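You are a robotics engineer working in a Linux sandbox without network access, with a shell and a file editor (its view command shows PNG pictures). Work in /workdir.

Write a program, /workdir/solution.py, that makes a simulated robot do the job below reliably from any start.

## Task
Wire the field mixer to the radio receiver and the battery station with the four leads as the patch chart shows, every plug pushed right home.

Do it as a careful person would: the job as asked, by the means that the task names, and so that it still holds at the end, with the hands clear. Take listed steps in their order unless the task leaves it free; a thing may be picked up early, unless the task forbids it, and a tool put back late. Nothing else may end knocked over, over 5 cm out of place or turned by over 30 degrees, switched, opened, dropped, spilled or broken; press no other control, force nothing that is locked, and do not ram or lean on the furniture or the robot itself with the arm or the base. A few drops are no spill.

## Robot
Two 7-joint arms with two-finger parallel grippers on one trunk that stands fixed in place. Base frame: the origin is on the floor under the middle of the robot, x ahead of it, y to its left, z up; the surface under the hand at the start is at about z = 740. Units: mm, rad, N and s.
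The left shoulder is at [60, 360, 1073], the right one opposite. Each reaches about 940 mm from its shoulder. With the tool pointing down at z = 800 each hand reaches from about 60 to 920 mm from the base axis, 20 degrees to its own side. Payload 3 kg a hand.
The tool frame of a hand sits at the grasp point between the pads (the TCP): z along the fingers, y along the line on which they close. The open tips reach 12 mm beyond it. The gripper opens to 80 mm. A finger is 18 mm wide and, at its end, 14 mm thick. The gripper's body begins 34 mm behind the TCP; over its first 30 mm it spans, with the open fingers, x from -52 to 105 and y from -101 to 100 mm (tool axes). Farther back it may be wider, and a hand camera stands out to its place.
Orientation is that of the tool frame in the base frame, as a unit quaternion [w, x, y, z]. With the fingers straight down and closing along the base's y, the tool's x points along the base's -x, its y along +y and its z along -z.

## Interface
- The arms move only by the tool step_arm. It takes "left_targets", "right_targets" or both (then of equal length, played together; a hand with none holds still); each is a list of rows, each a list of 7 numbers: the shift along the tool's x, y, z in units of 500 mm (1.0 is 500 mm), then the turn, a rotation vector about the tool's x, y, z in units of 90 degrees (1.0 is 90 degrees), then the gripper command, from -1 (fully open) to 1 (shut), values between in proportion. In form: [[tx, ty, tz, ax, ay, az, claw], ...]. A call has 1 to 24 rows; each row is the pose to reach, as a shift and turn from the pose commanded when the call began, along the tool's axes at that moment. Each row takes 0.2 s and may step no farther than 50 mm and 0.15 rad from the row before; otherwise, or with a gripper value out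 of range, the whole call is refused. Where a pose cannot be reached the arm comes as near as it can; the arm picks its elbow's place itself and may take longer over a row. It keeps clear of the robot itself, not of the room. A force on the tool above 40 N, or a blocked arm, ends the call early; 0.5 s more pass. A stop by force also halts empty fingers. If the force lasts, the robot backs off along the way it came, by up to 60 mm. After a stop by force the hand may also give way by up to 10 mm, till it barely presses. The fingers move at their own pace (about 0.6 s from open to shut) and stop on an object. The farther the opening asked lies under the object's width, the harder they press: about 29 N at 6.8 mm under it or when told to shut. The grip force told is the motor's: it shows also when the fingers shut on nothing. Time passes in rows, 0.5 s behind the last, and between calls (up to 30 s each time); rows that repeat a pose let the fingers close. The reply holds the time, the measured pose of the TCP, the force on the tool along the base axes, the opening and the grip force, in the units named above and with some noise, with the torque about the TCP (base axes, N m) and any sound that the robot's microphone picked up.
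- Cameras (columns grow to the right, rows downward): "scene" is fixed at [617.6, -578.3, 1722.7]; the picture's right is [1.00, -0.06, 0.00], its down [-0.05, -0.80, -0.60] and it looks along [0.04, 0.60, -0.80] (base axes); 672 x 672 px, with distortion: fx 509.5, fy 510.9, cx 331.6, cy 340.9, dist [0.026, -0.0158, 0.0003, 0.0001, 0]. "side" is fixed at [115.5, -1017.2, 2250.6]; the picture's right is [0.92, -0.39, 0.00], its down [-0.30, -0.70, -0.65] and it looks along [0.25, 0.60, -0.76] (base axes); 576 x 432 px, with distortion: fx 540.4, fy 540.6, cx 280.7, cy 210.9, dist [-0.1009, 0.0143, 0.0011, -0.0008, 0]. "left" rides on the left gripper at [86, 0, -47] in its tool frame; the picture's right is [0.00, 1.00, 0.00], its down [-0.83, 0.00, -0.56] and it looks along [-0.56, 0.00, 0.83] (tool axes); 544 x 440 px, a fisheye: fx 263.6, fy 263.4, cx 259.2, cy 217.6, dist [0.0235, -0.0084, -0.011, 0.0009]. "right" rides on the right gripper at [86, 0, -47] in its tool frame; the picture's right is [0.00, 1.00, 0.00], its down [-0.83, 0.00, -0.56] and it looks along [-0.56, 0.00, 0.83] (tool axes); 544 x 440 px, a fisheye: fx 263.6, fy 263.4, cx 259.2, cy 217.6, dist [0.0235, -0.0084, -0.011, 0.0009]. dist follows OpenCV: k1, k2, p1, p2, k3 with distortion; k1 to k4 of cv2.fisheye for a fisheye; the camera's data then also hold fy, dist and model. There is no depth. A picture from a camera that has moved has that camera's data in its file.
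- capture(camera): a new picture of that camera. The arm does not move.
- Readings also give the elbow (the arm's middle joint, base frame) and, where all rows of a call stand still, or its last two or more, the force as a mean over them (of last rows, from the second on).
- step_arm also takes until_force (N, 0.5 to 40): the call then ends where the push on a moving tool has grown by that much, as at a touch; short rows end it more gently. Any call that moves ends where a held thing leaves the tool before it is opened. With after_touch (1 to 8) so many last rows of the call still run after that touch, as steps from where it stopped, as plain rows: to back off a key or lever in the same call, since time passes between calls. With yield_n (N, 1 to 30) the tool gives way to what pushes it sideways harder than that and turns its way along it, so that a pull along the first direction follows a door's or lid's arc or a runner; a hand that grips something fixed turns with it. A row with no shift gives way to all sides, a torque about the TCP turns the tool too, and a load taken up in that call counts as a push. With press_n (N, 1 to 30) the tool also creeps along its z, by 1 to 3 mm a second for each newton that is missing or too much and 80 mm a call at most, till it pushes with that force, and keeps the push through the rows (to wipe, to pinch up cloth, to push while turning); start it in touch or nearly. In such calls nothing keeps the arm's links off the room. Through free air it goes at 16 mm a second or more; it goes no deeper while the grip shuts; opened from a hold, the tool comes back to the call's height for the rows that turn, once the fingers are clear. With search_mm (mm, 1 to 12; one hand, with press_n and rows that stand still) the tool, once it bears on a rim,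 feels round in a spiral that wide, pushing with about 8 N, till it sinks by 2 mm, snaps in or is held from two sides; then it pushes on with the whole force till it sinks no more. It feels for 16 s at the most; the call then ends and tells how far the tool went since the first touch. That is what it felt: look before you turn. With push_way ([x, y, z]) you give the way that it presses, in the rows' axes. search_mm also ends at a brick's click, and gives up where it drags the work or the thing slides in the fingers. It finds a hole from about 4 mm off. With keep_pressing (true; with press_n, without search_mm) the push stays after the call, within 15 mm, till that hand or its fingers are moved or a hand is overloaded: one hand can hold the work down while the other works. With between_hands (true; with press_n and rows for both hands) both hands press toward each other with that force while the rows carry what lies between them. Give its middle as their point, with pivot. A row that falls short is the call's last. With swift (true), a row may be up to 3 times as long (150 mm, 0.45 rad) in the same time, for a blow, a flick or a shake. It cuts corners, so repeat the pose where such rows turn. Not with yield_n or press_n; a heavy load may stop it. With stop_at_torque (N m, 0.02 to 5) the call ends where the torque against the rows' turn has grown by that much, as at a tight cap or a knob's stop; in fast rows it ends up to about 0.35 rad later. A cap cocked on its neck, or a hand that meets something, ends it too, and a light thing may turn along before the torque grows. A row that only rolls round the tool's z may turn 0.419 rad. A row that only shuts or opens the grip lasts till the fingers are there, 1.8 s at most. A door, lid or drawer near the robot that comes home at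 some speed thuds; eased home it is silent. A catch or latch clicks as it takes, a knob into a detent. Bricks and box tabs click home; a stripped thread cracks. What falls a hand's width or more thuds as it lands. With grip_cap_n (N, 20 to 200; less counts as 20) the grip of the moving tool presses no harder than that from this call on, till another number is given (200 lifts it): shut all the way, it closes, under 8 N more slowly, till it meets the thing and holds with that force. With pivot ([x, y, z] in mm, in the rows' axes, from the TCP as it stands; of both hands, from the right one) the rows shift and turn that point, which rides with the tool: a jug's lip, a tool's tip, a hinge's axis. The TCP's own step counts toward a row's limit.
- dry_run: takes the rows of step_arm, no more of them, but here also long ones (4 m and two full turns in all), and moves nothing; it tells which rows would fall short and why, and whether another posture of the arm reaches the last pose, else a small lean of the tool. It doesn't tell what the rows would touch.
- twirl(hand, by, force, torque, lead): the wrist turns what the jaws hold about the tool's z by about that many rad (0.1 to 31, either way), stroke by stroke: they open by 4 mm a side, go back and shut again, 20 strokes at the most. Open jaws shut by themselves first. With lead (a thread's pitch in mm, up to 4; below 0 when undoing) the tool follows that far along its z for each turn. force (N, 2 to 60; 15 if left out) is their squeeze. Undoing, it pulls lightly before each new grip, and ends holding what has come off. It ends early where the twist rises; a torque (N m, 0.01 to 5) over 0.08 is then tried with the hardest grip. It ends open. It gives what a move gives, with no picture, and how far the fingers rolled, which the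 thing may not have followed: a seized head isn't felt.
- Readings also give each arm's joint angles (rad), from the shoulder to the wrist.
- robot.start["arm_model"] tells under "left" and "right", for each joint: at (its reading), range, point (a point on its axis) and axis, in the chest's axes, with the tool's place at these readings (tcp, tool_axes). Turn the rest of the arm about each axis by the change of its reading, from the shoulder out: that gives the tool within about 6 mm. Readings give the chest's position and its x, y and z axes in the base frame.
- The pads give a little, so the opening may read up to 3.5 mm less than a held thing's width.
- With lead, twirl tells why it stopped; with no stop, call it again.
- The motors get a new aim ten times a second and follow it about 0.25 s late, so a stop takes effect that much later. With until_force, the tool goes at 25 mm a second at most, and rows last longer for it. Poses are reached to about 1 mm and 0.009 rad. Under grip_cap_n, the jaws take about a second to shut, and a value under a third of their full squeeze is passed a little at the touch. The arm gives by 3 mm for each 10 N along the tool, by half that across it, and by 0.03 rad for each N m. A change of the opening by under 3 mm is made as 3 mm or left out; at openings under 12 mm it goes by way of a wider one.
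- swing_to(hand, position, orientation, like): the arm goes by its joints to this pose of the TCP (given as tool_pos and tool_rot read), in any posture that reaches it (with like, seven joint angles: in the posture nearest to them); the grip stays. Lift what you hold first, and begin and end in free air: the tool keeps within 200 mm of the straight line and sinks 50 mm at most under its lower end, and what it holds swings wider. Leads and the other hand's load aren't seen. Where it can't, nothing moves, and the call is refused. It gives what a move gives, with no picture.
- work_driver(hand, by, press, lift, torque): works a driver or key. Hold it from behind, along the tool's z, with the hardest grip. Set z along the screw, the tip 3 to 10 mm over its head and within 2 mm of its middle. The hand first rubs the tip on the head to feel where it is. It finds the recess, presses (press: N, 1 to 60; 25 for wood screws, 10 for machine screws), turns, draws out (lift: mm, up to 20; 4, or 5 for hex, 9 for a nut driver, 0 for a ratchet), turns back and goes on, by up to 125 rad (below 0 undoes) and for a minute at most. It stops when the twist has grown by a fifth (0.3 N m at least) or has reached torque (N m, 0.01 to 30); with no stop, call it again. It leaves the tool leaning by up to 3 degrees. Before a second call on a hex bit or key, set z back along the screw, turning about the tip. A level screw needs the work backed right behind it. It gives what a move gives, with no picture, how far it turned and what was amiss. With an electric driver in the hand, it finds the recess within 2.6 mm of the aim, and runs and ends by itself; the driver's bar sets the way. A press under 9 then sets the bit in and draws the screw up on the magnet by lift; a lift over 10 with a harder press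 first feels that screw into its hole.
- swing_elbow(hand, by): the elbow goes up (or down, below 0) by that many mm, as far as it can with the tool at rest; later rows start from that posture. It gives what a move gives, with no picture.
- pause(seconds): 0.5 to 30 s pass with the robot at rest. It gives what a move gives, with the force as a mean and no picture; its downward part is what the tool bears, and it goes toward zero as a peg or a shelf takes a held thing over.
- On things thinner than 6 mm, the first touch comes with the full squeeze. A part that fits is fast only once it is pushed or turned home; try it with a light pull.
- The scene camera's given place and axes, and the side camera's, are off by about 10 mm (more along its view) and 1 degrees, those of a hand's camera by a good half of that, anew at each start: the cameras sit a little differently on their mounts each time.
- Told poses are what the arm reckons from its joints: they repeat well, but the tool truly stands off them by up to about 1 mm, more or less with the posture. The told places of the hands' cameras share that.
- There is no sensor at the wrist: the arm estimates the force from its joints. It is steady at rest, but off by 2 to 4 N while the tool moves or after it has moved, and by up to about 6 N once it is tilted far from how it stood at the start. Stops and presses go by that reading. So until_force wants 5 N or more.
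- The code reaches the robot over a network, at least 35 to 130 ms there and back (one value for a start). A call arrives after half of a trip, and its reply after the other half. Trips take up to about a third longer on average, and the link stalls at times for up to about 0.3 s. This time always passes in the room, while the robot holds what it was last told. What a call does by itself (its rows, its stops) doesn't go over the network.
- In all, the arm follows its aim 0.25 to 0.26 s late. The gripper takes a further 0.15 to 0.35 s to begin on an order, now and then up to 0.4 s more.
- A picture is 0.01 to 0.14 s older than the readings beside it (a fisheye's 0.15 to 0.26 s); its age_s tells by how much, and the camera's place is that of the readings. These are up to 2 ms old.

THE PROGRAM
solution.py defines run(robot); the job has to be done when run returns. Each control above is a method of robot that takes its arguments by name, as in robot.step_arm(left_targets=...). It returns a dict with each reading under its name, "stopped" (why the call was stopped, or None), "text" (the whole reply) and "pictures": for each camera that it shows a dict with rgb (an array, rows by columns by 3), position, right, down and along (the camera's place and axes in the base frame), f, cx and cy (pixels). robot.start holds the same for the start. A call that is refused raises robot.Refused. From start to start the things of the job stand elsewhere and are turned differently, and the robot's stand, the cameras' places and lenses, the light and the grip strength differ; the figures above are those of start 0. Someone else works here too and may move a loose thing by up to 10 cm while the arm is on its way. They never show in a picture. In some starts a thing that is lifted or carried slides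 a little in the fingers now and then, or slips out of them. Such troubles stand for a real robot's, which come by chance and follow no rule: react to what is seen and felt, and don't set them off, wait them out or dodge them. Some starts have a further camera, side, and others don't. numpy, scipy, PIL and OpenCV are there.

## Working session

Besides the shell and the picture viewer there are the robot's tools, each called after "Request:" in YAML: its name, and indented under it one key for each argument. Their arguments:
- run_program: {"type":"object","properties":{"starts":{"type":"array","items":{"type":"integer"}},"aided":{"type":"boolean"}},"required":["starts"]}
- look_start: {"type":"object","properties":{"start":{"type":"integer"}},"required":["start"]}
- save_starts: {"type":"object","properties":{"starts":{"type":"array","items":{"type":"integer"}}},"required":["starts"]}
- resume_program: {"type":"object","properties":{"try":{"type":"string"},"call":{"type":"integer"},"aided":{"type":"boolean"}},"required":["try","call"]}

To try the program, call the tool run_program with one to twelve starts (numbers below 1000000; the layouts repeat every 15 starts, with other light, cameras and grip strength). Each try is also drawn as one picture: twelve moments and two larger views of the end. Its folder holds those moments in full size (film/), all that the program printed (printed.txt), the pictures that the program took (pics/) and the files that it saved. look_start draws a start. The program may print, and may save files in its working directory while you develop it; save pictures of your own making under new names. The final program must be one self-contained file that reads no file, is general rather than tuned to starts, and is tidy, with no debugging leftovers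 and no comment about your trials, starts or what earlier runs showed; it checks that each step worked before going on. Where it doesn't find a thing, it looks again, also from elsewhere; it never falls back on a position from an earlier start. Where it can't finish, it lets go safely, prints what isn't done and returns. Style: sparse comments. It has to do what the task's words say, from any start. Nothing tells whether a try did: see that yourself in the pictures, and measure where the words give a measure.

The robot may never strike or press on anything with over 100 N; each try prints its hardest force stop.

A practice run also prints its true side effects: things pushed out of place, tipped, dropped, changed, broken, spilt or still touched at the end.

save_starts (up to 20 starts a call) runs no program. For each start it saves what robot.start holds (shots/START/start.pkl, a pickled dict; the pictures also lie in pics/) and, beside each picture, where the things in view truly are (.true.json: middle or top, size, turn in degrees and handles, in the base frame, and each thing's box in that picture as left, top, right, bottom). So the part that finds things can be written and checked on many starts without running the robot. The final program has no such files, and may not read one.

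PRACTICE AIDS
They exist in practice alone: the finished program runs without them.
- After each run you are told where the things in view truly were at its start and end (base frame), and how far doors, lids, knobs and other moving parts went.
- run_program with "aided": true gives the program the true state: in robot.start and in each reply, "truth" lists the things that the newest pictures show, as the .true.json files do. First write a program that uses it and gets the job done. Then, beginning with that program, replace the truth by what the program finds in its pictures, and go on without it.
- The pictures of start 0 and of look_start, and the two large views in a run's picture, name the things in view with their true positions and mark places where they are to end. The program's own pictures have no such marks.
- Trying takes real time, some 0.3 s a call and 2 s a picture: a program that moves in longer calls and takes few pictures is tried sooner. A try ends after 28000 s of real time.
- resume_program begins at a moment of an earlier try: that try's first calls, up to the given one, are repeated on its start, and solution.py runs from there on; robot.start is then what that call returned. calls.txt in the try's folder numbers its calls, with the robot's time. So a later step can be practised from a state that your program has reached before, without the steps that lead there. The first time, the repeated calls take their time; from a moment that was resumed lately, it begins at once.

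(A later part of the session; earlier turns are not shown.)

```bash
cd /workdir/dev; sed -n 1,420p p/50_job.py
```

```text
class Job:
    def __init__(self, robot):
        self.left, self.right = Arm(robot, "left"), Arm(robot, "right")
        self.mishaps = (Setback, robot.Refused)
        self.board, self.devices, self.wiring = None, {}, {}
        self.gaps, self.snaps, self.misses = {}, collections.Counter(), collections.Counter()
        self.clues, self.turned = {}, set()
        self.setbacks = 0

    @property
    def table(self):
        return self.board.place[2] - SOCKET_HEIGHT if self.board else TABLE

    def surface(self, point):
        if point is None:
            return self.table
        left, out = self.board.local(point)
        return self.table + BOARD_THICKNESS * (abs(left) < 400 and -110 < out < 181)

    def spot(self, left, out, height):
        return self.board.point(left, out, height - SOCKET_HEIGHT)

    def socket(self, end, out=0.0, up=0.0):
        return self.devices[end[0]].point(SOCKETS[end[0]][end[1]], out, up)

    def colour_of(self, end):
        return next(colour for colour, ends in self.wiring.items() if end in ends)

    def partner(self, end):
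        return next(other for other in self.wiring[self.colour_of(end)] if other != end)

    def side_of(self, end):
        """1 if the socket lies to the left of its partner, else -1."""
        return np.sign(self.board.local(self.socket(end))[0] - self.board.local(self.socket(self.partner(end)))[0])

    def is_home(self, end):
        return end in self.gaps and (self.gaps[end] < HOME_GAP or self.gaps[end] < 3 and self.snaps[end] > 1)

    def other(self, arm):
        return self.right if arm is self.left else self.left

    def arm_for(self, end):
        return self.right if end[0] == "station" else self.left

    def variation(self):
        """A number that changes with each setback, so that a new try differs from the last."""
        return (0, 1, -1)[self.setbacks % 3]

    def travel(self, arm, pose, **options):
        """Goes up, across and down to the pose, with the other arm out of the way."""
        if self.other(arm).pose[2] < 1040 or abs(self.other(arm).pose[1]) < 450:
            self.park(self.other(arm))
        self.hop(arm, pose, **options)

    def hop(self, arm, pose, **options):
        height = max(TRAVEL_HEIGHT, min(arm.pose[2], pose[2]))
        start, end = (arm.within_reach(pose_at([*p[:2], max(p[2], height)], *p[3:])) for p in (arm.pose, pose))
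        if np.linalg.norm(start[:3] - arm.pose[:3]) > 15:
            arm.go(start)
        arm.swing(end)
        arm.go(pose, **options)

    def park(self, arm):
        self.hop(arm, pose_at([480, 680 if arm is self.left else -500, 1050], 0))

    def survey(self):
        """Finds the devices, checks both hand cameras against their sockets and reads the chart."""
        left, right = self.left, self.right
        left.width = 0
        self.travel(left, pose_at([500 - 40 * abs(self.variation()), 250 + 60 * self.variation(), 960], 0, 20), settle=2)
        mixer = Device("mixer", [700, 250, TABLE + SOCKET_HEIGHT, 0])
        mixer.match(ring_spots(left.look("panel"), mixer.place[2]), 500)
        self.devices = {"mixer": mixer}
        for name in ("receiver", "station"):
            self.devices[name] = Device(name, [*mixer.point(DEVICE_OFFSETS[name]), mixer.heading])
        receiver, station = self.devices["receiver"], self.devices["station"]
        left.go(pose_at(receiver.point(-40, 190 + 30 * self.variation(), 130), receiver.heading, 15), settle=2)
        receiver.match(ring_spots(left.look("panel"), receiver.place[2]), 150)
        calibrate(left, [mixer, receiver], 100)
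        self.board = Device("mixer", mixer.place)
        left.width = 0
        left.go(pose_at(mixer.point(0, 100, 200), mixer.heading, 20))
        for sideways, out, lean in ((0, -20, 36), (50, 0, 32), (-50, 0, 40), (0, 50, 36)):
            left.go(pose_at(mixer.point(sideways, out, 230), mixer.heading, lean), settle=2)
            wiring = read_chart(left.look("chart"), mixer)
            if wiring:
                break
        else:
            raise Setback("the patch chart could not be read")
        left.go(pose_at(mixer.point(0, 100, 230), mixer.heading))
        self.travel(right, pose_at(station.point(0, 200 + 30 * self.variation(), 130), station.heading, 20), settle=2)
        station.match(ring_spots(right.look("panel"), station.place[2]), 150)
        calibrate(right, [station, Device("mixer", mixer.place)], 20)
        self.wiring = wiring

    def loose_plugs(self, view, colour):
        """The plugs of that colour that lie in view, without those that sit in sockets."""
        eye, found = view.frame()[0], []
        seated = [self.socket(end, self.gaps[end] + BARREL / 2) - eye for end in self.wiring[colour] if end in self.gaps]
        for plug in spot_plugs(view, colour, self.surface):
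            middle = plug.point(-BARREL / 2)
            left, out = self.board.local(middle)
            ray = (middle - eye) / np.linalg.norm(middle - eye)
            if (out > 10 or abs(left) > 370) and all(np.linalg.norm(np.cross(ray, s)) > 22 for s in seated):
                found.append(plug)
        log("plugs", colour, [(p.place[:4].round(), round(float(p.score), 2)) for p in found])  #DBG
        return found

    def find(self, colour, end):
        """Looks for the lead's loose plugs, first where they should be, then all over the table."""
        own = self.arm_for(end)
        clue = self.clues.get(colour, (own, LOOKOUTS[own is self.right]))
        lookouts = sorted(LOOKOUTS, key=lambda point: np.linalg.norm(np.subtract(point, clue[1][:2])))
        for k, (arm, point) in enumerate([clue] + [(self.left if p[1] > 0 else self.right, p) for p in lookouts]):
            arm.width = 0
            pose = pose_at([*point[:2], self.table + (230 if k else 260)], 30 * self.variation() * (k > 0), -5)
            self.travel(arm, arm.within_reach(pose), settle=1)
            plugs = self.loose_plugs(arm.look("find " + colour), colour)
            if plugs:
                self.clues[colour] = arm, point
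                return plugs
        self.inspect_lead(colour)
        raise Setback(f"no loose {colour} plug is in sight")

    def grasp_pose(self, arm, plug):
        point = plug.point(-GRIP_BACK)
        height = self.surface(point) + fingertip_drop(LEAN)
        return pose_at([*point[:2], height], arm.nearest_heading(point, plug.heading), LEAN)

    def spare_for(self, arm, plug):
        return arm.spare_reach(self.grasp_pose(arm, plug)) - 12

    def cramped(self, grasp):
        """Whether the gripper's body would come down on a device."""
        body = np.array(list(itertools.product(np.linspace(-52, 105, 5), np.linspace(-101, 101, 5), [-34])))
        places = [self.board.local(point) for point in grasp[:3] + body @ attitude(grasp).T]
        return any(-340 < left < 355 and -105 < out < 5 for left, out in places)

    def leaves_untwisted(self, arm, plug, end):
        """Whether the wrist can turn the plug to its socket the way round that bends the lead into a plain U."""
        bend = 120 * self.side_of(end)
        return abs(self.grasp_pose(arm, plug)[3] - bend - wrap(plug.heading - bend)) < 25

    def look_closer(self, arm, plug):
        """Goes over the plug and measures it, following it if it lies elsewhere by now."""
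        for attempt in range(3):
            grasp = self.grasp_pose(arm, plug)
            above = arm.within_reach(pose_at(grasp[:3] + way(grasp[3]) * 25 + UP * 62, grasp[3]), 5)
            if self.board.local(above)[1] < 110 and abs(self.board.local(above)[0]) < 420:
                above = shifted(above, UP * 25)
            self.travel(arm, above, settle=3)
            view = arm.look("above")
            seen = self.loose_plugs(view, plug.colour)
            if not seen:
                break
            nearest = min(seen, key=lambda p: np.linalg.norm(p.place[:3] - plug.place[:3]))
            moved = np.linalg.norm(nearest.place[:3] - plug.place[:3]) > 20 or abs(wrap(nearest.heading - plug.heading)) > 30
            plug, share = fit_plug(view, nearest, np.array([5, 5, 0.01, 10, 0.01]))
            log("closer", plug.place, share, moved, true_offset(plug))  #DBG
            if not moved:
                return plug
        raise Setback(f"the {plug.colour} plug is no longer there")

    def pick(self, arm, plug):
        arm.width = 2 * plug.kind.radius + (14 if self.misses[plug.colour] < 2 else 8)
        plug = self.look_closer(arm, plug)
        grasp = self.grasp_pose(arm, plug)
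        if arm.spare_reach(grasp) < 5:
            raise Setback(f"the {plug.colour} plug is out of reach")
        if self.cramped(grasp):
            raise Setback(f"the {plug.colour} plug lies too close to a device")
        arm.width += 0.3 * abs(wrap(grasp[3] - plug.heading))
        clearance = arm.lower(grasp)
        arm.grip(0)
        ahead = np.linalg.norm(plug.place[:2] - arm.pose[:2])
        below = clearance + fingertip_drop(LEAN) - plug.kind.radius
        arm.held = Plug(plug.colour, [ahead, 0, -below, 0, 0])
        log("held0", arm.held.place, arm.opening, arm.spare_reach(grasp))  #DBG
        self.check_grip(arm)
        inward = way(heading_of(self.spot(0, 150, 0) - arm.pose[:3]))
        arm.go(shifted(arm.pose, UP * 15), arm.within_reach(shifted(arm.pose, UP * 50 + inward * 10), 5), step=15)
        self.check_grip(arm)
        self.misses[plug.colour] = 0

    def check_grip(self, arm):
        if not -4 < arm.opening - 2 * arm.held.kind.radius < 0.5:
            raise Setback(f"the {arm.held.colour} plug is not in the fingers")

    def check_hold(self, arm, view):
        """Allows for a small slide in the fingers and gives up on a large one."""
        self.check_grip(arm)
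        held, pin = arm.held, arm.held.kind.pin
        seen, share = None, -1
        for up, pitch in itertools.product((0, 4, -4, 8), (0, 10, -10, 20)):
            guess = Plug(held.colour, held.place + [0, 0, up, 0, pitch]).carried(IN_HAND, arm.pose)
            plug, found = fit_plug(view, guess, np.array([0.01, 0.7, 2, 1, 5]), sides=False)
            if found > share + 0.15:
                seen, share = plug.carried(arm.pose, IN_HAND), found
        rise, tilt = seen.point(pin)[2] - held.point(pin)[2], seen.place[4] - held.place[4] - 1
        log("held", seen.place, "share", share, "rise", rise, "tilt", tilt, arm.opening, true_offset(arm.holding()))  #DBG
        if share < 0.55 or abs(seen.place[4]) > 8 or not -11.5 < seen.place[2] < -2:
            raise Setback(f"the {held.colour} plug has slid in the fingers")
        if abs(rise - 0.8) > 1.8 or abs(tilt) > 3:
            held.place[[2, 4]] = seen.place[2] - 0.5, seen.place[4] - 1

    def rake(self, arm, plug):
        """Draws a plug that lies too far out towards the arm with the shut fingers."""
        middle = plug.point(-BARREL / 2)
        inward = way(heading_of(arm.shoulder - middle))
        for lean, behind in ((-25, 18), (-35, 22)):
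            start = pose_at(middle - inward * behind, arm.nearest_heading(middle, heading_of(inward)), lean)
            start[2] = self.surface(middle) + fingertip_drop(lean)
            log("rake", start, arm.spare_reach(start), self.spare_for(arm, plug))  #DBG
            if arm.spare_reach(start) > 0:
                break
        else:
            raise Setback(f"the {plug.colour} plug is out of reach")
        arm.width = 0
        self.travel(arm, shifted(start, UP * 40))
        arm.lower(start)
        arm.move(shifted(arm.pose, UP + inward * (40 - self.spare_for(arm, plug))), step=6, until_force=12)
        arm.go(shifted(arm.pose, UP * 8 - inward * 6), shifted(arm.pose, UP * 60), step=15)
        self.misses[plug.colour] = 0

    def spread(self, arm, end):
        """Lifts the lead clear of the others and trails its second plug onto the table before the mixer."""
        heading, side = self.board.heading, self.side_of(end)
        arm.go(arm.within_reach(pose_at([*arm.pose[:2], self.table + 500], arm.pose[3], LEAN), 25), step=35, eased=True)
        outside(arm, "hang")  #DBG
        over = self.spot(self.board.local(self.socket(end))[0] - 215 * side, 190, 500)
        over = arm.within_reach(pose_at(over, heading, LEAN), 25)
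        arm.go(over, step=30, eased=True, settle=3)
        fault(arm, "over")  #DBG
        self.check_grip(arm)
        self.clues[arm.held.colour] = arm, over[:3] - way(heading) * 70
        # Touching down slowly stills the swinging plug; the arc then tips it over along the table's edge.
        touch, across = shifted(over, UP * (1.7 * arm.held.kind.pin - 110)), way(heading + 90) * side
        arm.go(shifted(touch, UP * 32), step=20)
        arm.go(touch, step=2)
        arm.go(shifted(touch, across * 130 - UP * 30), shifted(touch, across * 250 - UP * 110), self.panel_pose(end), step=20)
        outside(arm, "laid"); log("laid", true_plugs(arm.held.colour), over[:3])  #DBG

    def put_down(self, arm, end):
        """Lays the held plug on the table before its socket, where both hands reach it."""
        side, colour = self.side_of(end), arm.held.colour
        front = self.spot(self.board.local(self.socket(end))[0] - 20 * side, 240, arm.held.kind.radius)
        heading = arm.nearest_heading(front, self.board.heading + 40 * side)
        pose = arm.within_reach(pose_at([*(front - way(heading) * GRIP_BACK)[:2], self.table + fingertip_drop(LEAN)], heading, LEAN))
        self.clues[colour] = self.arm_for(end), pose[:3]
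        lift = max(0, self.table + 110 - arm.pose[2])
        arm.go(shifted(arm.pose, UP * lift), shifted(pose, UP * 95), step=25)
        arm.go(shifted(pose, UP * 6), step=15, settle=1)
        self.let_go(arm)

    def let_go(self, arm):
        arm.grip(24)
        arm.held = None
        arm.back_off(35)

    def panel_pose(self, end):
        """From here the hand sees the device's sockets, past a held plug and its cable."""
        device = self.devices[end[0]]
        left = SOCKETS[end[0]][end[1]] - (20 if end[0] == "mixer" else 35) * np.sign(SOCKETS[end[0]][end[1]])
        return pose_at(device.point(left + 12 * self.variation(), 170, 100), device.heading, 20)

    def find_hole(self, arm, end):
        """Brings the held plug before its socket and measures where the socket's hole is."""
        device = self.devices[end[0]]
        arm.go(arm.within_reach(shifted(arm.pose, UP * max(0, self.table + 110 - arm.pose[2])), 5),
               self.panel_pose(end), step=25, settle=2)
        fault(arm, "panel")  #DBG
        if abs(arm.joints[2]) > 25:
            arm.raise_elbow()
        self.check_grip(arm)
        sightings = device.relocate(arm.look("panel"))
        log("dev", device.place, len(sightings), true_device(device))  #DBG
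        for up in (-8, 0, -14):
            arm.go(arm.pose_for(self.socket(end, 64, up), device.heading), step=25, settle=3)
            fault(arm, "aim")  #DBG
            view = arm.look("aim")
            self.check_hold(arm, view)
            pixel = find_ring(view, self.socket(end), way(device.heading + 90), 6)
            if pixel is not None:
                device.refit(sightings + device.sightings(view, 6))
                return device.on_face(view, pixel)
        raise Setback(f"the {end[0]}'s socket {end[1]} is not in sight")

    def insert(self, arm, end):
        device, pin = self.devices[end[0]], arm.held.kind.pin
        hole = self.find_hole(arm, end)
        log("hole", hole, hole - self.socket(end), device.place)  #DBG
        hole = hole + MISAIM.pop(end, 0)  #DBG
        inward = way(device.heading)
        arm.go(arm.pose_for(hole - inward * (pin + 12), device.heading), step=20)
        arm.go(arm.pose_for(hole - inward * (pin + 4), device.heading), step=3, settle=2)
        arm.tare = arm.force
        fault(arm, "rim")  #DBG
        if not self.enter(arm, end, hole):
            arm.look("rim")  #DBG
            arm.move(arm.pose, arm.pose, press_n=7, search_mm=4, push_way=(attitude(arm.pose).T @ inward).tolist())
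            log("search", arm.text[-300:])  #DBG
            if not self.enter(arm, end, hole):
                raise Setback(f"the {arm.held.colour} plug missed its socket")
        self.gaps[end], self.snaps[end] = pin / 2, 0
        self.work_home(arm, end, hole)

    def standing_out(self, arm, end, hole):
        return (hole - arm.holding().place[:3]) @ way(self.devices[end[0]].heading)

    def enter(self, arm, end, hole):
        """Pushes the held plug straight ahead till it meets something; tells whether its pin is in the hole."""
        heading, pin = self.devices[end[0]].heading, arm.held.kind.pin
        for _ in range(round(pin / 2) + 6):
            if arm.exerted() @ way(heading) > PUSH - 2 or self.standing_out(arm, end, hole) < 0.4 * pin:
                break
            arm.press(heading, [0])
            self.check_grip(arm)
            log("push", self.standing_out(arm, end, hole), arm.exerted(), (arm.aim - arm.pose)[:3], (arm.stopped or "")[:60])  #DBG
        return self.standing_out(arm, end, hole) < pin - 2.5

    def work_home(self, arm, end, hole):
        """Wiggles the gripped plug under a light push till it has snapped in or goes no deeper."""
        heading, gaps, snapped = self.devices[end[0]].heading, [], False
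        for _ in range(16):
            arm.press(heading, WIGGLE)
            self.check_grip(arm)
            gaps.append(self.standing_out(arm, end, hole))
            log("push twist", gaps[-1], arm.exerted(), (arm.aim - arm.pose)[:3], "snap" in arm.text, (arm.stopped or "")[:60])  #DBG
            still = snapped or len(gaps) > 6 and gaps[-7] - gaps[-1] < 3.5 and gaps[-2] - gaps[-1] < 0.8
            snapped |= "snap" in arm.text
            if still and arm.exerted() @ way(heading) > PUSH - 3 or arm.stopped or gaps[-1] < -6:
                break
        self.snaps[end] += snapped
        log("twisted", len(gaps), gaps[-1], snapped)  #DBG
        eased = arm.pose_for(arm.holding().point(0.5), heading)
        arm.play(arm.path(arm.aim, eased) + [eased])
        self.let_go(arm)

    def take_hold(self, arm, end):
        """Grips a plug that droops out of its socket and sets it level."""
        colour, gap, heading = self.colour_of(end), self.gaps[end], self.devices[end[0]].heading
        front = self.socket(end, gap)
        grasp = arm.pose_for(front, heading, held=Plug(colour, [GRIP_BACK, 0, -4, 0, 0]))
        arm.width = 26
        arm.go(shifted(grasp, -30 * attitude(grasp)[:, 2]), step=20, settle=1)
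        arm.go(grasp, step=6, settle=2)
        arm.tare = arm.force
        arm.grip(0)
        plug = Plug(colour, [*self.socket(end), heading, 14 / max(KINDS[colour].pin - gap, 3)])
        plug.place[:3] = plug.point(-gap)
        arm.held = plug.carried(arm.pose, IN_HAND)
        self.check_grip(arm)
        arm.play([arm.pose_for(front, heading)] * 3)
        arm.look("regrip"); log("levelled", arm.exerted(), true_offset(arm.holding()))  #DBG

    def push_home(self, end):
        """Looks at a plug in its socket and, if it stands out, works it further in."""
        self.inspect([end])
        if end in self.gaps and not self.is_home(end):
            self.take_hold(self.arm_for(end), end)
            self.work_home(self.arm_for(end), end, self.socket(end))

    def lay_afresh(self, end):
        """Draws a plug out of its socket again, to lift the lead's other plug out of an awkward place."""
        arm, heading = self.arm_for(end), self.devices[end[0]].heading
        self.inspect([end])
        if end not in self.gaps:
            return
        self.take_hold(arm, end)
        self.gaps[end] = arm.held.kind.pin / 2
        for _ in range(22):
            if self.standing_out(arm, end, self.socket(end)) < arm.held.kind.pin + 4:
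                arm.press(heading, WIGGLE, -PUSH)
                self.check_grip(arm)
                log("push pull", self.standing_out(arm, end, self.socket(end)), arm.exerted(), (arm.aim - arm.pose)[:3])  #DBG
        if not arm.move(shifted(arm.pose, way(heading) * -40), step=4, until_force=8):
            raise Setback(f"the {arm.held.colour} plug would not come out of its socket")
        del self.gaps[end]
        arm.go(self.panel_pose(end), step=20)
        self.spread(arm, end)
        self.insert(arm, end)

    def inspect(self, ends):
        """Measures how far the plugs stand out of these neighbouring sockets."""
        arm, device = self.arm_for(ends[0]), self.devices[ends[0][0]]
        left = np.mean([SOCKETS[name][socket] for name, socket in ends])
        for attempt, sideways in enumerate((0, 20, -20)):
            if attempt:
                self.travel(arm, arm.within_reach(self.panel_pose(ends[0])), settle=2)
                device.relocate(arm.look("panel"))
            pose = arm.within_reach(pose_at(device.point(left + sideways, 35, 75), device.heading, 18))
            arm.width = 26
            if np.linalg.norm(arm.pose[:3] - pose[:3]) < 70:
                arm.go(pose, settle=3)
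            else:
                self.travel(arm, pose, settle=3)
            view = arm.look("check")
            sightings = device.sightings(view, 14)
            if len(sightings) < 2:
                continue
            device.refit(sightings)
            holes = {u: device.on_face(view, pixel) for _, u, pixel in sightings}
            gaps = {end: measure_gap(view, self.colour_of(end), holes.get(SOCKETS[end[0]][end[1]], self.socket(end)),
                                     device.heading) for end in ends}
            log("dev", device.place, len(sightings), true_device(device))  #DBG
            if None not in gaps.values() or attempt:
                self.gaps = {end: gap for end, gap in {**self.gaps, **gaps}.items() if gap is not None}
                return
        raise Setback(f"the {device.name}'s sockets are not in sight")

    def inspect_lead(self, colour):
        for end in self.wiring[colour]:
            self.inspect([end])

    def inspect_all(self):
        for name, sockets in SOCKETS.items():
            for side in (1, -1) if name == "mixer" else (0,):
                ends = [end for ends in self.wiring.values() for end in ends
                        if end[0] == name and sockets[end[1]] * side >= 0]
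                if ends:
```

```bash
cd /workdir/dev; sed -n 420,520p p/50_job.py; cat p/00_dbg.py; cat build.py; cat ed.py; cat t_f.py
```

```text
                if ends:
                    self.inspect(ends)

    def advance(self, end):
        """Takes the next step towards getting a plug home in that socket."""
        if end in self.gaps:
            return self.push_home(end)
        arm, colour = self.arm_for(end), self.colour_of(end)
        helper, first = self.other(arm), self.partner(end) not in self.gaps
        if not first and fault(None, "afresh"): self.misses[colour] = 2  #DBG
        if self.misses[colour] >= 2 and not first:
            self.misses[colour] = 0
            return self.lay_afresh(self.partner(end))
        self.misses[colour] += 1
        plugs = sorted(self.find(colour, end), key=lambda p: -self.spare_for(arm, p))
        plug = plugs[(self.misses[colour] - 1) % len(plugs)]
        awkward = not (first or colour in self.turned or self.leaves_untwisted(arm, plug, end))
        if self.spare_for(helper, plug) > 0 and (
                self.spare_for(arm, plug) < 0 or awkward and self.leaves_untwisted(helper, plug, end)):
            self.pick(helper, plug)
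            self.put_down(helper, end)
            self.turned.add(colour)
        elif self.spare_for(arm, plug) < 0:
            self.rake(max((arm, helper), key=lambda a: self.spare_for(a, plug)), plug)
        else:
            self.pick(arm, plug)
            if first:
                self.spread(arm, end)
            self.insert(arm, end)

    def recover(self):
        """Empties the hands and lifts them."""
        for arm in (self.left, self.right):
            try:
                if arm.held and arm.opening <= 1.5:
                    self.clues[arm.held.colour] = arm, arm.pose[:3] - way(arm.pose[3]) * 40
                elif arm.held:
                    self.set_aside(arm)
            except self.mishaps as mishap:
                print(f"Setback: {mishap}.")
            if arm.held or arm.pose[2] < self.table + 110:
                arm.held = None
                arm.grip(24)
                arm.move(arm.within_reach(shifted(arm.pose, UP * 70), 0), step=15)

    def set_aside(self, arm):
        """Lays the held plug down, unless it sits in a socket."""
        ends = self.wiring[arm.held.colour]
        end = min(ends, key=lambda end: np.linalg.norm(self.socket(end) - arm.pose[:3]))
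        near = np.linalg.norm(self.socket(end) - arm.pose[:3]) < 100
        if near and end in self.gaps:
            return self.let_go(arm)
        if near and arm.pose[2] > self.table + 35:
            arm.move(shifted(arm.pose, way(arm.pose[3]) * -50), step=10)
        self.put_down(arm, next((e for e in self.missing() if e in ends and e not in self.gaps), end))

    def attempt(self, step, *arguments):
        snapshot(self, step.__name__, arguments)  #DBG
        try:
            step(*arguments)
            return True
        except self.mishaps as mishap:
            print(f"Setback: {mishap}.")
            log("SETBACK", mishap); outside(self.left, "setback")  #DBG
            self.setbacks += 1
            self.recover()
            return False

    def missing(self):
        """The sockets that still want a plug home, in the order of work."""
        order = [sorted(self.wiring[colour], key=lambda end: end[0] == "mixer") for colour in KINDS if self.wiring]
        return [end for ends in order for end in ends if not self.is_home(end)]

    def wire(self):
        tries = collections.Counter()
        while max(self.left.time, self.right.time) < TIME_LIMIT:
            ends = [end for end in self.missing() if tries[end] < 10]
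            if not ends:
                break
            tries[ends[0]] += 1
            self.attempt(self.advance, ends[0])


def run(robot):
    job = Job(robot)
    job = restore(job)  #DBG
    for _ in range(5):
        if not job.wiring:
            job.attempt(job.survey)
    for _ in range(3 if job.wiring else 0):
        job.wire()
        if job.attempt(job.inspect_all) and not job.missing():
            break
    for arm in (job.left, job.right):
        job.attempt(job.park, arm)
    if not job.wiring:
        print("Not done: the devices or the patch chart could not be made out, so no lead is plugged in.")
    for device, socket in job.missing():
        print(f"Not done: the {job.colour_of((device, socket))} plug is not home in the {device}'s socket {socket}.")
    outside(job.left, "end")  #DBG
import pickle as _pk, time as _tm, numpy as _np
_np.set_printoptions(precision=2, suppress=True, linewidth=220)
_LOG=[]; _F=None; _CALLS=[0]; TRUTH={}
def log(*a):
    global _F
    if _F is None: _F=open('dbg.txt','w')
    _F.write('# '+' '.join((f'{x:.2f}' if isinstance(x,(float,_np.floating)) else str(x)) for x in a)+'\n'); _F.flush()
def log_read(arm,reply):
    global _F
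    if _F is None: _F=open('dbg.txt','w')
    ex=[l[:110] for l in reply.get('text','').split('\n') if l and not l.startswith(('t:','stops so far','left_','right_','chest','left joints','right joints'))]
    _F.write(f"t {reply.get('t')} {arm.name[0]} {arm.pose} e{(arm.pose-arm.aim)[:3]} F{arm.force} op {arm.opening} q{_np.degrees(reply[arm.name+'_joint angles']).round().astype(int).tolist()} {ex or ''}\n"); _F.flush()
def log_picture(arm,reply,tag,cam=None):
    cam=cam or arm.name
    TRUTH['now']=reply.get('truth')
    e=dict(tag=tag,cam=cam,pic=reply['pictures'][cam],pose=arm.pose.copy(),mount=arm.mount.copy(),white=arm.white.copy(),truth=reply.get('truth'),opening=arm.opening)
    with open('log.pk','ab') as f: _pk.dump(e,f)
    _LOG.append(tag); log('pic',len(_LOG)-1,tag,cam)
def outside(arm,tag,cam='scene'):
    log_picture(arm,arm.robot.capture(camera=cam),tag,cam)
def truth(name):
    return [t for t in (TRUTH.get('now') or []) if t['name']==name]
def _plugs(colour): return truth(colour+' plug')
def true_plugs(colour): return [(t['centre'],t['tilt']) for t in _plugs(colour)]
def true_offset(plug):
    mid=plug.point((plug.kind.pin-40)/2)
    return [((_np.array(t['centre'])-mid)@plug.axes,t['tilt']) for t in _plugs(plug.colour) if _np.linalg.norm(t['centre']-mid)<30]
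_FULL={'mixer':('field mixer',48.3),'receiver':('radio receiver',47.2),'station':('battery station',49.2)}
def true_device(d):
    return [(_np.array(t['centre'])-way(t['yaw']+90)*_FULL[d.name][1])[:2].round(1).tolist()+[t['yaw']+90] for t in truth(_FULL[d.name][0])]
def true_gap(colour,hole):
    return [round(float(hole[0]-t['centre'][0]+(KINDS[colour].pin-40)/2),1) for t in _plugs(colour) if _np.linalg.norm(t['centre']-hole)<45]
MISAIM={}; CAP=dict(setbacks=5,time=1200); SEED=0
FAULTS={}; FAULT_LEFT=[0]; _RNG=[None]; CLEAN=[]
def fault(arm,site):
    if FAULT_LEFT[0]>0 and _RNG[0].random()<FAULTS.get(site,0):
        FAULT_LEFT[0]-=1; log('FAULT',site,arm and arm.held.colour); print('FAULT',site,arm and arm.held.colour)
        if arm: arm.grip(30); arm.grip(0)
        return True
RESUME=None
class _Count:
    def __init__(s,r): s._r=r; s.start=r.start; s.Refused=r.Refused
    def __getattr__(s,n):
        f=getattr(s._r,n)
        def g(*a,**k): _CALLS[0]+=1; return f(*a,**k)
        return g
def snapshot(job,name,args):
    log('=====',name,[a for a in args if isinstance(a,(str,tuple))],'call',_CALLS[0])
    arm=lambda a:dict(mount=a.mount,told_mount=a.told_mount,white=a.white,aim=a.aim,width=a.width,held=a.held and (a.held.colour,a.held.place))
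    d=dict(call=_CALLS[0],left=arm(job.left),right=arm(job.right),board=job.board and job.board.place,devices={n:d.place for n,d in job.devices.items()},
           clues={c:(a.name,p) for c,(a,p) in job.clues.items()},rest={k:v for k,v in vars(job).items() if k not in('left','right','board','devices','clues','mishaps')})
    with open('state.pk','ab') as f: _pk.dump(d,f)
    if job.setbacks>=CAP['setbacks'] or max(job.left.time,job.right.time)>CAP['time']: print('debug cap'); raise SystemExit
def restore(job):
    _RNG[0]=_np.random.default_rng(int(abs(job.left.pose[:3]).sum()*10)+SEED)
    if any(abs(job.left.pose[0]-x)+abs(job.left.pose[1]-y)<0.7 for x,y in CLEAN): FAULT_LEFT[0]=0
    job.left.robot=job.right.robot=_Count(job.left.robot)
    if RESUME:
        d=_pk.loads(RESUME); _CALLS[0]=d['call']
        for a in (job.left,job.right):
            vars(a).update(d[a.name]); a.held=a.held and Plug(*a.held); a.read(a.robot.start); a.aim=a.pose
        job.board=None if d['board'] is None else Device('mixer',d['board']); job.devices={n:Device(n,p) for n,p in d['devices'].items()}
        job.clues={c:(getattr(job,a),p) for c,(a,p) in d['clues'].items()}; vars(job).update(d['rest'])
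    return job
import sys,glob,re,pickle
# build.py debug [RUN:start CALL] [tail.py] -> solution.py (debug build); build.py final -> clean build; no argument -> lib only
parts=sorted(glob.glob('/workdir/dev/p/*.py')); A=sys.argv[1:]
s=''.join(open(p).read() for p in parts)
open('/workdir/dev/lib.py','w').write(s)
if A==['final']:
    s=''.join(open(p).read() for p in parts if '00_dbg' not in p)
    s=''.join(l for l in s.splitlines(True) if not l.rstrip().endswith('#DBG'))
    s=re.sub(r'\.look\([^()]*\)','.look()',s).replace('def look(self, tag=""):','def look(self):')
    open('/workdir/solution.py','w').write(s.rstrip()+'\n')
elif A:
    if len(A)>2:
        a=A[1].split(':'); d=glob.glob(f'/workdir/runs/{int(a[0]):03d}_start{a[1] if a[1:] else "*"}')[0]
        with open(d+'/state.pk','rb') as f:
            while True:
                st=pickle.load(f)
                if st['call']==int(A[2]): break
        s=s.replace('RESUME=None','RESUME='+repr(pickle.dumps(st)))
        s=s.replace('picture = robot.start["pictures"][name]','picture = dict(position=np.zeros(3),right=[1,0,0],down=[0,1,0],along=[0,0,1])')
    for t in A:
        if t.endswith('.py'): s+='\n'+open(t).read()
    open('/workdir/solution.py','w').write(s)
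compile(s,'solution.py','exec')
def sub(path, old, new):
    s=open(path).read(); assert s.count(old)==1,(path,old,s.count(old)); open(path,'w').write(s.replace(old,new))
def cut(path, a, b, new):
    s=open(path).read(); i=s.index(a); j=s.index(b,i); open(path,'w').write(s[:i]+new+s[j:])
D,B,R,C,P,J=['/workdir/dev/p/'+n+'.py' for n in('00_dbg','10_base','20_rings','30_chart','40_plugs','50_job')]
CLEAN=[(388.4,450.6),(397.2,347.0),(419.1,342.9),(417.2,317.8),(238.1,739.9)]
FAULTS=dict(over=0.12,panel=0.06,aim=0.08,rim=0.1,afresh=0.15); FAULT_LEFT=[2]
CAP=dict(setbacks=9,time=1400)
```

```bash
cd /workdir/dev; cat p/20_rings.py p/30_chart.py p/40_plugs.py
```

```text
def ring_scores(patch, pitch):
    """How much each point looks like the middle of a pale ring, by the upper half, which no plug hides."""
    margin = int(13 / pitch)
    padded = np.pad(cv2.GaussianBlur(patch, (0, 0), 0.6 / pitch), margin, mode="edge")

    def spoke(radius, angle):
        i, j = np.round(way(angle)[:2] * radius / pitch).astype(int) + margin
        return padded[j:j + patch.shape[0], i:i + patch.shape[1]]

    pairs = [(spoke(RING_RADIUS - 1.7, angle), spoke(RING_RADIUS + 1.7, angle)) for angle in range(-20, 201, 20)]
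    return np.sort([(inner - outer) / (inner + outer + 0.1) for inner, outer in pairs], 0)[1:5].mean(0)


def find_ring(view, guess, across, reach):
    """The pixel at the middle of the socket's pale ring near the guess, or None."""
    pitch, margin = 0.35, 42
    half = int(reach / pitch) + margin
    grid = np.arange(-half, half + 1) * pitch
    patch = view.sample(view.gray, guess + grid[None, :, None] * across + grid[:, None, None] * UP)
    _, score, _, (i, j) = cv2.minMaxLoc(ring_scores(patch, pitch)[margin:-margin, margin:-margin])
    if score < RING_SCORE:
        return None
    centre = np.array([grid[i + margin], grid[j + margin]])
    spokes = np.array([way(angle)[:2] for angle in np.arange(0, 360, 7.5)])
    radii = np.arange(8.2, 13.01, 0.1)
    patch = cv2.GaussianBlur(patch, (0, 0), 1)
    for _ in range(2):
        points = (centre + spokes[:, None] * radii[None, :, None]) / pitch + half
        fall = np.maximum(-np.diff(ndimage.map_coordinates(patch, [points[..., 1], points[..., 0]], order=1)), 0)
        sharp = fall.max(1) > 0.5 * np.median(fall.max(1))
        fall = np.maximum(fall - 0.4 * fall.max(1, keepdims=True), 0)
        edge = fall @ (radii[1:] - 0.05) / (fall.sum(1) + 1e-9)
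        fit = least_squares(lambda x: (spokes @ x[:2] + x[2] - edge) * sharp, [0, 0, RING_RADIUS],
                            loss="cauchy", f_scale=0.12)
        centre = centre + fit.x[:2]
    find_ring.dbg = score, np.mean(sharp & (np.abs(fit.fun) < 0.3)), fit.x[2]  #DBG
    if np.mean(sharp & (np.abs(fit.fun) < 0.3)) < 0.55:
        return None
    return view.project(guess + centre[0] * across + centre[1] * UP)


def ring_spots(view, height):
    """Everything that looks like a ring at socket height, as rows of x, y and a score."""
    pitch, eye, spots = 0.7, view.frame()[0], []
    ys, zs = eye[1] + np.arange(-420, 420, pitch), height + np.arange(-32, 32, pitch)
    for x in eye[0] + np.arange(160, 560, 24):
        scores = ring_scores(view.sample(view.gray, np.stack(np.broadcast_arrays(x, ys[None], zs[:, None]), -1)), pitch)
        for j, i in np.argwhere((scores > RING_SCORE) & (scores == ndimage.maximum_filter(scores, 15))):
            ray = np.array([x, ys[i], zs[j]]) - eye
            spot = eye + ray * (height - eye[2]) / ray[2]
            if abs(spot[0] - x) < 18:
                spots.append([*spot[:2], scores[j, i]])
    kept = []
    for spot in sorted(spots, key=lambda s: -s[2]):
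        if all(np.hypot(spot[0] - k[0], spot[1] - k[1]) > 12 for k in kept):
            kept.append(spot)
    return np.array(kept).reshape(-1, 3)


class Device:
    """A box, placed by the middle of its row of sockets and the heading into its face."""

    def __init__(self, name, place):
        self.name, self.place = name, np.array(place, float)
        self.offsets = np.array(list(SOCKETS[name].values()))

    @property
    def heading(self):
        return self.place[3]

    def point(self, left=0.0, out=0.0, up=0.0, place=None):
        place = self.place if place is None else place
        return place[:3] + way(place[3] + 90) * left - way(place[3]) * out + UP * up

    def sightings(self, view, reach):
        eye = view.frame()[0]
        found = [(u, find_ring(view, self.point(u), way(self.heading + 90), reach)) for u in self.offsets
                 if abs(wrap(heading_of(self.point(u) - eye) - self.heading)) < 55]
        return [(view, u, pixel) for u, pixel in found if pixel is not None]

    def misfit(self, sightings, place, mount=None):
        return [view.project(self.point(u, place=place), mount) - pixel for view, u, pixel in sightings]

    def local(self, point):
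        """How far a point lies to the left of the middle and out from the face."""
        offset = point[:3] - self.place[:3]
        return offset @ way(self.heading + 90), -offset @ way(self.heading)

    def refit(self, sightings):
        start = self.place
        fit = least_squares(lambda place: np.concatenate(
            self.misfit(sightings, place) + [(place - start) / [20, 20, 3, 3]]), start, loss="soft_l1", f_scale=0.5)
        self.place = fit.x

    def on_face(self, view, pixel):
        fit = least_squares(lambda x: view.project(self.point(x[0], 0, x[1])) - pixel, [0, 0])
        return self.point(fit.x[0], 0, fit.x[1])

    def match(self, spots, reach):
        """Moves the device to the row of spots that fits its sockets."""
        best, span = None, self.offsets[0] - self.offsets[-1]
        for a, b in itertools.permutations(spots[:, :2], 2):
            heading, middle = heading_of(a - b) - 90, (a + b) / 2
            shift = np.linalg.norm(middle - self.place[:2])
            if abs(np.linalg.norm(a - b) / span - 1) > 0.2 or abs(wrap(heading)) > 30 or shift > reach:
                continue
            row = middle + self.offsets[:, None] / span * (a - b)
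            gaps = np.linalg.norm(row[:, None] - spots[None, :, :2], axis=2)
            score = (spots[:, 2] * (gaps < 6)).max(1).sum() - shift / 1000
            if (gaps.min(1) < 6).sum() >= 0.8 * len(row) and (best is None or score > best[0]):
                best = score, [*middle, self.place[2], wrap(heading)]
        if best is None:
            raise Setback(f"the {self.name} is not in sight")
        self.place = np.array(best[1])

    def relocate(self, view):
        """Finds the device again, also where it has been moved; returns the sightings."""
        sightings = self.sightings(view, 14)
        unmoved = sum(np.linalg.norm(self.on_face(view, pixel) - self.point(u)) < 4 for _, u, pixel in sightings)
        beyond = 2 * self.offsets[0] - self.offsets[1]
        stray = any(find_ring(view, self.point(u), way(self.heading + 90), 6) is not None for u in (beyond, -beyond))
        if stray or 2 * unmoved < len(self.offsets):
            log("wide search", self.name, unmoved, len(sightings), stray)  #DBG
            self.match(ring_spots(view, self.place[2]), 150)
            sightings = self.sightings(view, 10)
        self.refit(sightings)
        return sightings


def calibrate(arm, devices, left):
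    """Fits the camera's mount and the devices' places to rings seen from many attitudes."""
    arm.width = 80
    views, seen = [], []
    starts = [device.place.copy() for device in devices]

    def misfit(x):
        rows = [(x[:6] - arm.told_mount) / [20, 20, 20, 0.04, 0.04, 0.04]]
        for device, sightings, place, start in zip(devices, seen, x[6:].reshape(-1, 4), starts):
            rows += device.misfit(sightings, place, x[:6]) + [(place - start) / [60, 60, 30, 15]]
        return np.concatenate(rows)

    for shift, out, up, turn, lean, roll in (
            (0, 150, 110, 0, 8, 0), (60, 115, 62, -35, 0, 0), (0, 105, 70, 0, 10, 22), (0, 95, 60, 0, 28, 0),
            (0, 105, 70, 0, 10, -22), (-60, 115, 62, 35, 0, 0), (0, 75, 50, 0, -5, 0), (0, 65, 15, 0, 8, 0)):
        arm.go(pose_at(devices[0].point(left + shift, out, up), devices[0].heading + turn, lean, roll), settle=3)
        views.append(arm.look("cal"))
        seen = [[sighting for view in views for sighting in device.sightings(view, 14)] for device in devices]
        fit = least_squares(misfit, np.concatenate([arm.mount] + [device.place for device in devices]),
                            x_scale="jac", loss="soft_l1", f_scale=0.5)
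        arm.mount[:] = fit.x[:6]
        for device, place in zip(devices, fit.x[6:].reshape(-1, 4)):
            device.place = place
    log("cal", arm.name, [len(s) for s in seen], fit.x[:3] - arm.told_mount[:3], np.degrees(fit.x[3:6]), fit.x[6:], np.median(np.abs(fit.fun)).round(2), np.abs(fit.fun).max().round(2))  #DBG
    if len(seen[0]) < 8 or np.median(np.abs(fit.fun)) > 0.5:
        raise Setback(f"the {arm.name} camera could not be checked against the sockets")
    band = np.array([way(angle) for angle in range(0, 360, 20)])[None, :, :2] @ [way(devices[0].heading + 90), UP]
    arm.white = np.median([view.sample(view.picture["rgb"], devices[0].point(u) + 7 * band)[0].mean(0)
                           for view, u, _ in seen[0]], 0)


def read_chart(view, mixer):
    """The sockets that the chart's coloured lines join, as {colour: [(device, socket), ...]}, or None."""
    names = [(device, socket) for device in SOCKETS for socket in SOCKETS[device]]
    drawn = -np.array([DEVICE_OFFSETS[device] + SOCKETS[device][socket] for device, socket in names])
    share = (drawn - drawn[0]) / (drawn[-1] - drawn[0])
    slope = UP * 0.9 + way(mixer.heading) * 0.44
    sheet = view.sample(view.rgb, mixer.point(0, -290, 130)
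                        - np.arange(-380, 380, 0.8)[None, :, None] * way(mixer.heading + 90)
                        - np.arange(-130, 130, 0.8)[:, None, None] * slope)
    sheet = cv2.GaussianBlur(sheet, (0, 0), 0.8)
    paper = cv2.GaussianBlur(cv2.morphologyEx(sheet, cv2.MORPH_CLOSE, np.ones((31, 31))), (0, 0), 6)
    tint = sheet / np.maximum(paper, 0.1)
    ink = (1 - tint.max(2)) * (paper.mean(2) > 0.5 * paper.mean(2).max())
    blobs = cv2.GaussianBlur(ink, (0, 0), 3.5) - cv2.GaussianBlur(ink, (0, 0), 9)
    nearby = ndimage.maximum_filter(blobs, 7)
    peaks = np.argwhere((blobs == nearby) & (blobs > 0.08))[:, ::-1].astype(float)

    def at(image, points):
        return ndimage.map_coordinates(image, [points[..., 1], points[..., 0]], order=1)

    first, last = (peaks[k] for k in np.nonzero(
        (np.abs(peaks[None, :, 0] - peaks[:, None, 0] - 420) < 150)
        & (np.abs(peaks[None, :, 1] - peaks[:, None, 1]) < 45)))
    rows = np.concatenate([first[:, None] + (share + skew * share * (1 - share))[:, None] * (last - first)[:, None]
                           for skew in np.arange(-0.2, 0.21, 0.04)])
    gaps = (rows[:, 1:] + rows[:, :-1]) / 2
    scores = np.minimum(at(nearby, rows), 0.25).mean(1) - np.maximum(at(ink, gaps), 0).mean(1)
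    for row in rows[np.argsort(-scores)[:5]]:
        dots = peaks[np.linalg.norm(row[:, None] - peaks[None], axis=2).argmin(1)]
        right = (dots[7] - dots[2]) / 5
        stub = (np.arange(-0.26, 0.27, 0.04)[:, None, None] * right
                + np.arange(0.74, 0.99, 0.04)[None, :, None] * [-right[1], right[0]])
        r, g, b = (at(tint[..., c], dots[:, None, None] + stub).mean(2) for c in range(3))
        marks = {"red": (r - g).max(1), "blue": (b - r).max(1), "yellow": (g - b).max(1)}
        marks["white"] = np.where(np.max(list(marks.values()), 0) < 0.15, np.ptp(r + g + b, axis=1), 0)
        wiring = {}
        for colour, mark in marks.items():
            order = np.argsort(-mark)
            ends = [names[k] for k in sorted(order[:2])]
            if mark[order[1]] > max(0.15, 1.6 * mark[order[2]]) and [d for d, _ in ends].count("mixer") == 1:
                wiring[colour] = ends
        if len({end for ends in wiring.values() for end in ends}) == 8:
            return wiring
    return None


class Plug:
    """A plug, placed by the front of its barrel, its heading and how steeply it points up."""

    def __init__(self, colour, place):
        self.colour, self.kind, self.place = colour, KINDS[colour], np.array(place, float)

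    @property
    def heading(self):
        return self.place[3]

    @property
    def axes(self):
        return Rotation.from_euler("ZY", [self.place[3], -self.place[4]], degrees=True).as_matrix()

    def point(self, along):
        return self.place[:3] + self.axes[:, 0] * along

    def carried(self, start, end):
        """The plug after the hand that holds it has gone from one pose to another."""
        turn = attitude(end) @ attitude(start).T
        axis = turn @ self.axes[:, 0]
        return Plug(self.colour, [*(end[:3] + turn @ (self.place[:3] - start[:3])),
                                  heading_of(axis), np.degrees(np.arcsin(axis[2]))])


def spot_plugs(view, colour, surface):
    """Plugs of that colour lying in view; surface gives the height of what lies under a point."""
    kind, (eye, axes) = KINDS[colour], view.frame()
    grid = np.arange(-380.0, 380.0, 2.0)
    level = surface(None) + kind.radius
    floor = np.stack(np.broadcast_arrays(eye[0] + grid[:, None], eye[1] + grid[None], level), -1)
    rays = (floor - eye) / np.linalg.norm(floor - eye, axis=2, keepdims=True)
    ahead = rays @ axes[:, 2]
    clear = (ahead > 0.62) & (rays[..., 2] < -0.5) & (rays @ axes[:, 1] < 0.36 * ahead)
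    amount, light = (cv2.GaussianBlur(image, (0, 0), 0.6) for image in (view.amount(colour), view.rgb.max(2)))
    above = view.sample(amount, floor)
    blobs = (cv2.GaussianBlur(above, (0, 0), 2.5) - cv2.GaussianBlur(above, (0, 0), 7)) * clear
    peaks = np.argwhere((blobs == ndimage.maximum_filter(blobs, 7)) & (blobs > 0.04))

    along, across = np.meshgrid(np.arange(-44.0, 33.0), np.arange(-20.0, 21.0), indexing="ij")
    s, t = along[8:-8, 7:-7], np.abs(across[8:-8, 7:-7])
    barrel, boot = (np.abs(s) < BARREL / 2 + 0.5) & (t < kind.radius + 0.5), (np.abs(s + 20.5) < 3) & (t < 2)
    template = cv2.GaussianBlur(np.float32(barrel + 0.7 * ((s < -25) & (t < 2.5))), (0, 0), 1.2)
    found = []
    for i, j in peaks[np.argsort(-blobs[tuple(peaks.T)])][:20]:
        best = 0.0, floor[i, j], 0.0
        for turns in (np.arange(0, 360, 12), np.arange(-8, 9, 2)):
            _, centre, base = best
            for heading in base + turns:
                points = centre + along[..., None] * way(heading) + across[..., None] * way(heading + 90)
                patch = view.sample(amount, points)
                _, match, _, (b, a) = cv2.minMaxLoc(cv2.matchTemplate(patch, template, cv2.TM_CCOEFF_NORMED))
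                window = np.s_[a:a + s.shape[0], b:b + s.shape[1]]
                bright = view.sample(light, points[window])
                dark = np.clip(1.35 - bright[boot].mean() / (np.median(bright[barrel]) + 0.02), 0.5, 1.1)
                pure = np.clip(np.median(patch[window][barrel]) / (0.3 * np.median(bright[barrel]) + 0.02), 0, 1)
                if match * dark ** 0.5 * pure > best[0]:
                    best = match * dark ** 0.5 * pure, points[a + 36, b + 13], heading
        score, centre, heading = best
        centre = eye + (centre - eye) * (surface(centre) + kind.radius - eye[2]) / (level - eye[2])
        found.append((score, Plug(colour, [*(centre + way(heading) * BARREL / 2), wrap(heading), 0])))
    kept = []
    for score, plug in sorted(found, key=lambda f: -f[0]):
        plug.score = score  #DBG
        if score > 0.8 and all(np.linalg.norm(plug.point(-15) - k.point(-15)) > 11 for k in kept):
            kept.append(plug)
    return kept


def outline(plug, eye, sides):
    """Points on the edge of the barrel's colour as the eye sees it, and steps off it, in the plug's axes."""
    radius, sight = plug.kind.radius, (eye - plug.place[:3]) @ plug.axes
    facing = np.degrees(np.arctan2(sight[2], sight[1]))
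    points, steps = [], []

    def arc(along, size, angles, spread, forward):
        for angle in angles:
            spoke = np.roll(way(facing + angle), 1)
            points.append(spoke * size + [along, 0, 0])
            steps.append(spoke * spread + [forward, 0, 0])

    for along in np.linspace(3 - BARREL, -3, 7 if sides else 0):
        arc(along, radius, (-85, 85), 1, 0)
    for along, outward, stem in ((0, 1, plug.kind.pin_radius), (-BARREL, -1, BOOT_RADIUS)):
        if (sight[0] - along) * outward > 0.15 * np.linalg.norm(sight):
            arc(along, stem, (-50, -25, 0, 25, 50), -1, 0)
            arc(along, radius - 0.3, (-125, -110, -95, 95, 110, 125) if sides else (-125, 125), 1, 0.2 * outward)
        else:
            arc(along - 0.3 * outward, radius - 0.3, np.linspace(-60, 60, 9), 0.5, outward)
    return np.array(points), np.array(steps)


def fit_plug(view, guess, slack, sides=True):
    """Fits a plug to the colour's edges; returns it and the share of its edge that was found.

    Slack says how far the guess may be off: along, across and up, then in heading and pitch.
    """
    eye, amount = view.frame()[0], cv2.GaussianBlur(view.amount(guess.colour), (0, 0), 0.5)

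    def placed(x):
        change = x * slack
        plug = Plug(guess.colour, guess.place + [*guess.axes @ change[:3], *change[3:]])
        plug.place[:3] += (plug.axes - guess.axes)[:, 0] * BARREL / 2
        return plug

    def pixels(x, points):
        plug = placed(x)
        return view.project(plug.place[:3] + points @ plug.axes.T)

    x = np.zeros(5)
    for reach in (3.5, 2.0, 1.4):
        points, steps = outline(placed(x), eye, sides)
        edge = pixels(x, points)
        normals = pixels(x, points + 0.2 * steps) - edge
        normals /= np.linalg.norm(normals, axis=1, keepdims=True)
        span = np.linspace(-1, 1, 41) * max(2.5, reach * view.picture["f"] / np.linalg.norm(guess.point(-15) - eye))
        lines = (edge[:, None] + normals[:, None] * span[:, None]).astype(np.float32)
        fall = np.maximum(-np.diff(cv2.remap(amount, lines, None, cv2.INTER_CUBIC)), 0)
        span = (span[1:] + span[:-1]) / 2
        fall *= np.abs(span - span[fall.argmax(1), None]) < 2.5
        weight = np.clip(fall.sum(1) / (0.6 * np.median(fall.sum(1)) + 0.02), 0, 1) ** 2
        fall = np.maximum(fall - 0.4 * fall.max(1, keepdims=True), 0)
        shift = fall @ span / (fall.sum(1) + 1e-9)
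        slopes = np.array([((pixels(x + 0.01 * unit, points) - edge) * normals).sum(1) / 0.01 for unit in np.eye(5)]).T
        step, left = np.zeros(5), np.zeros(len(shift))
        for _ in range(8):
            trust = weight / (1 + (left / (0.35 * reach)) ** 2) / 0.6 ** 2
            step = np.linalg.solve(slopes.T * trust @ slopes + np.eye(5), slopes.T @ (trust * shift) - x)
            left = shift - slopes @ step
        x = x + step
    plug = placed(x); plug.dbg = edge + normals * shift[:, None], pixels(x, points), weight  #DBG
    return plug, np.mean((np.abs(left) < 1.0) & (weight > 0.25))  #DBG
    return placed(x), np.mean((np.abs(left) < 1.0) & (weight > 0.25))


def measure_gap(view, colour, hole, heading):
    """How far a plug of that colour stands out from being home in the hole, or None if there is none."""
    guesses = [Plug(colour, [*(hole - way(heading) * gap), heading, 0]) for gap in np.arange(0, KINDS[colour].pin, 5)]
    plug, share = max((fit_plug(view, guess, np.array([4, 0.3, 0.1, 1.5, 1])) for guess in guesses), key=lambda f: f[1])
    log("gap", colour, (hole - plug.place[:3]) @ way(heading), "share", share, "true", true_gap(colour, hole))  #DBG
    return (hole - plug.place[:3]) @ way(heading) if share > 0.42 else None
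```

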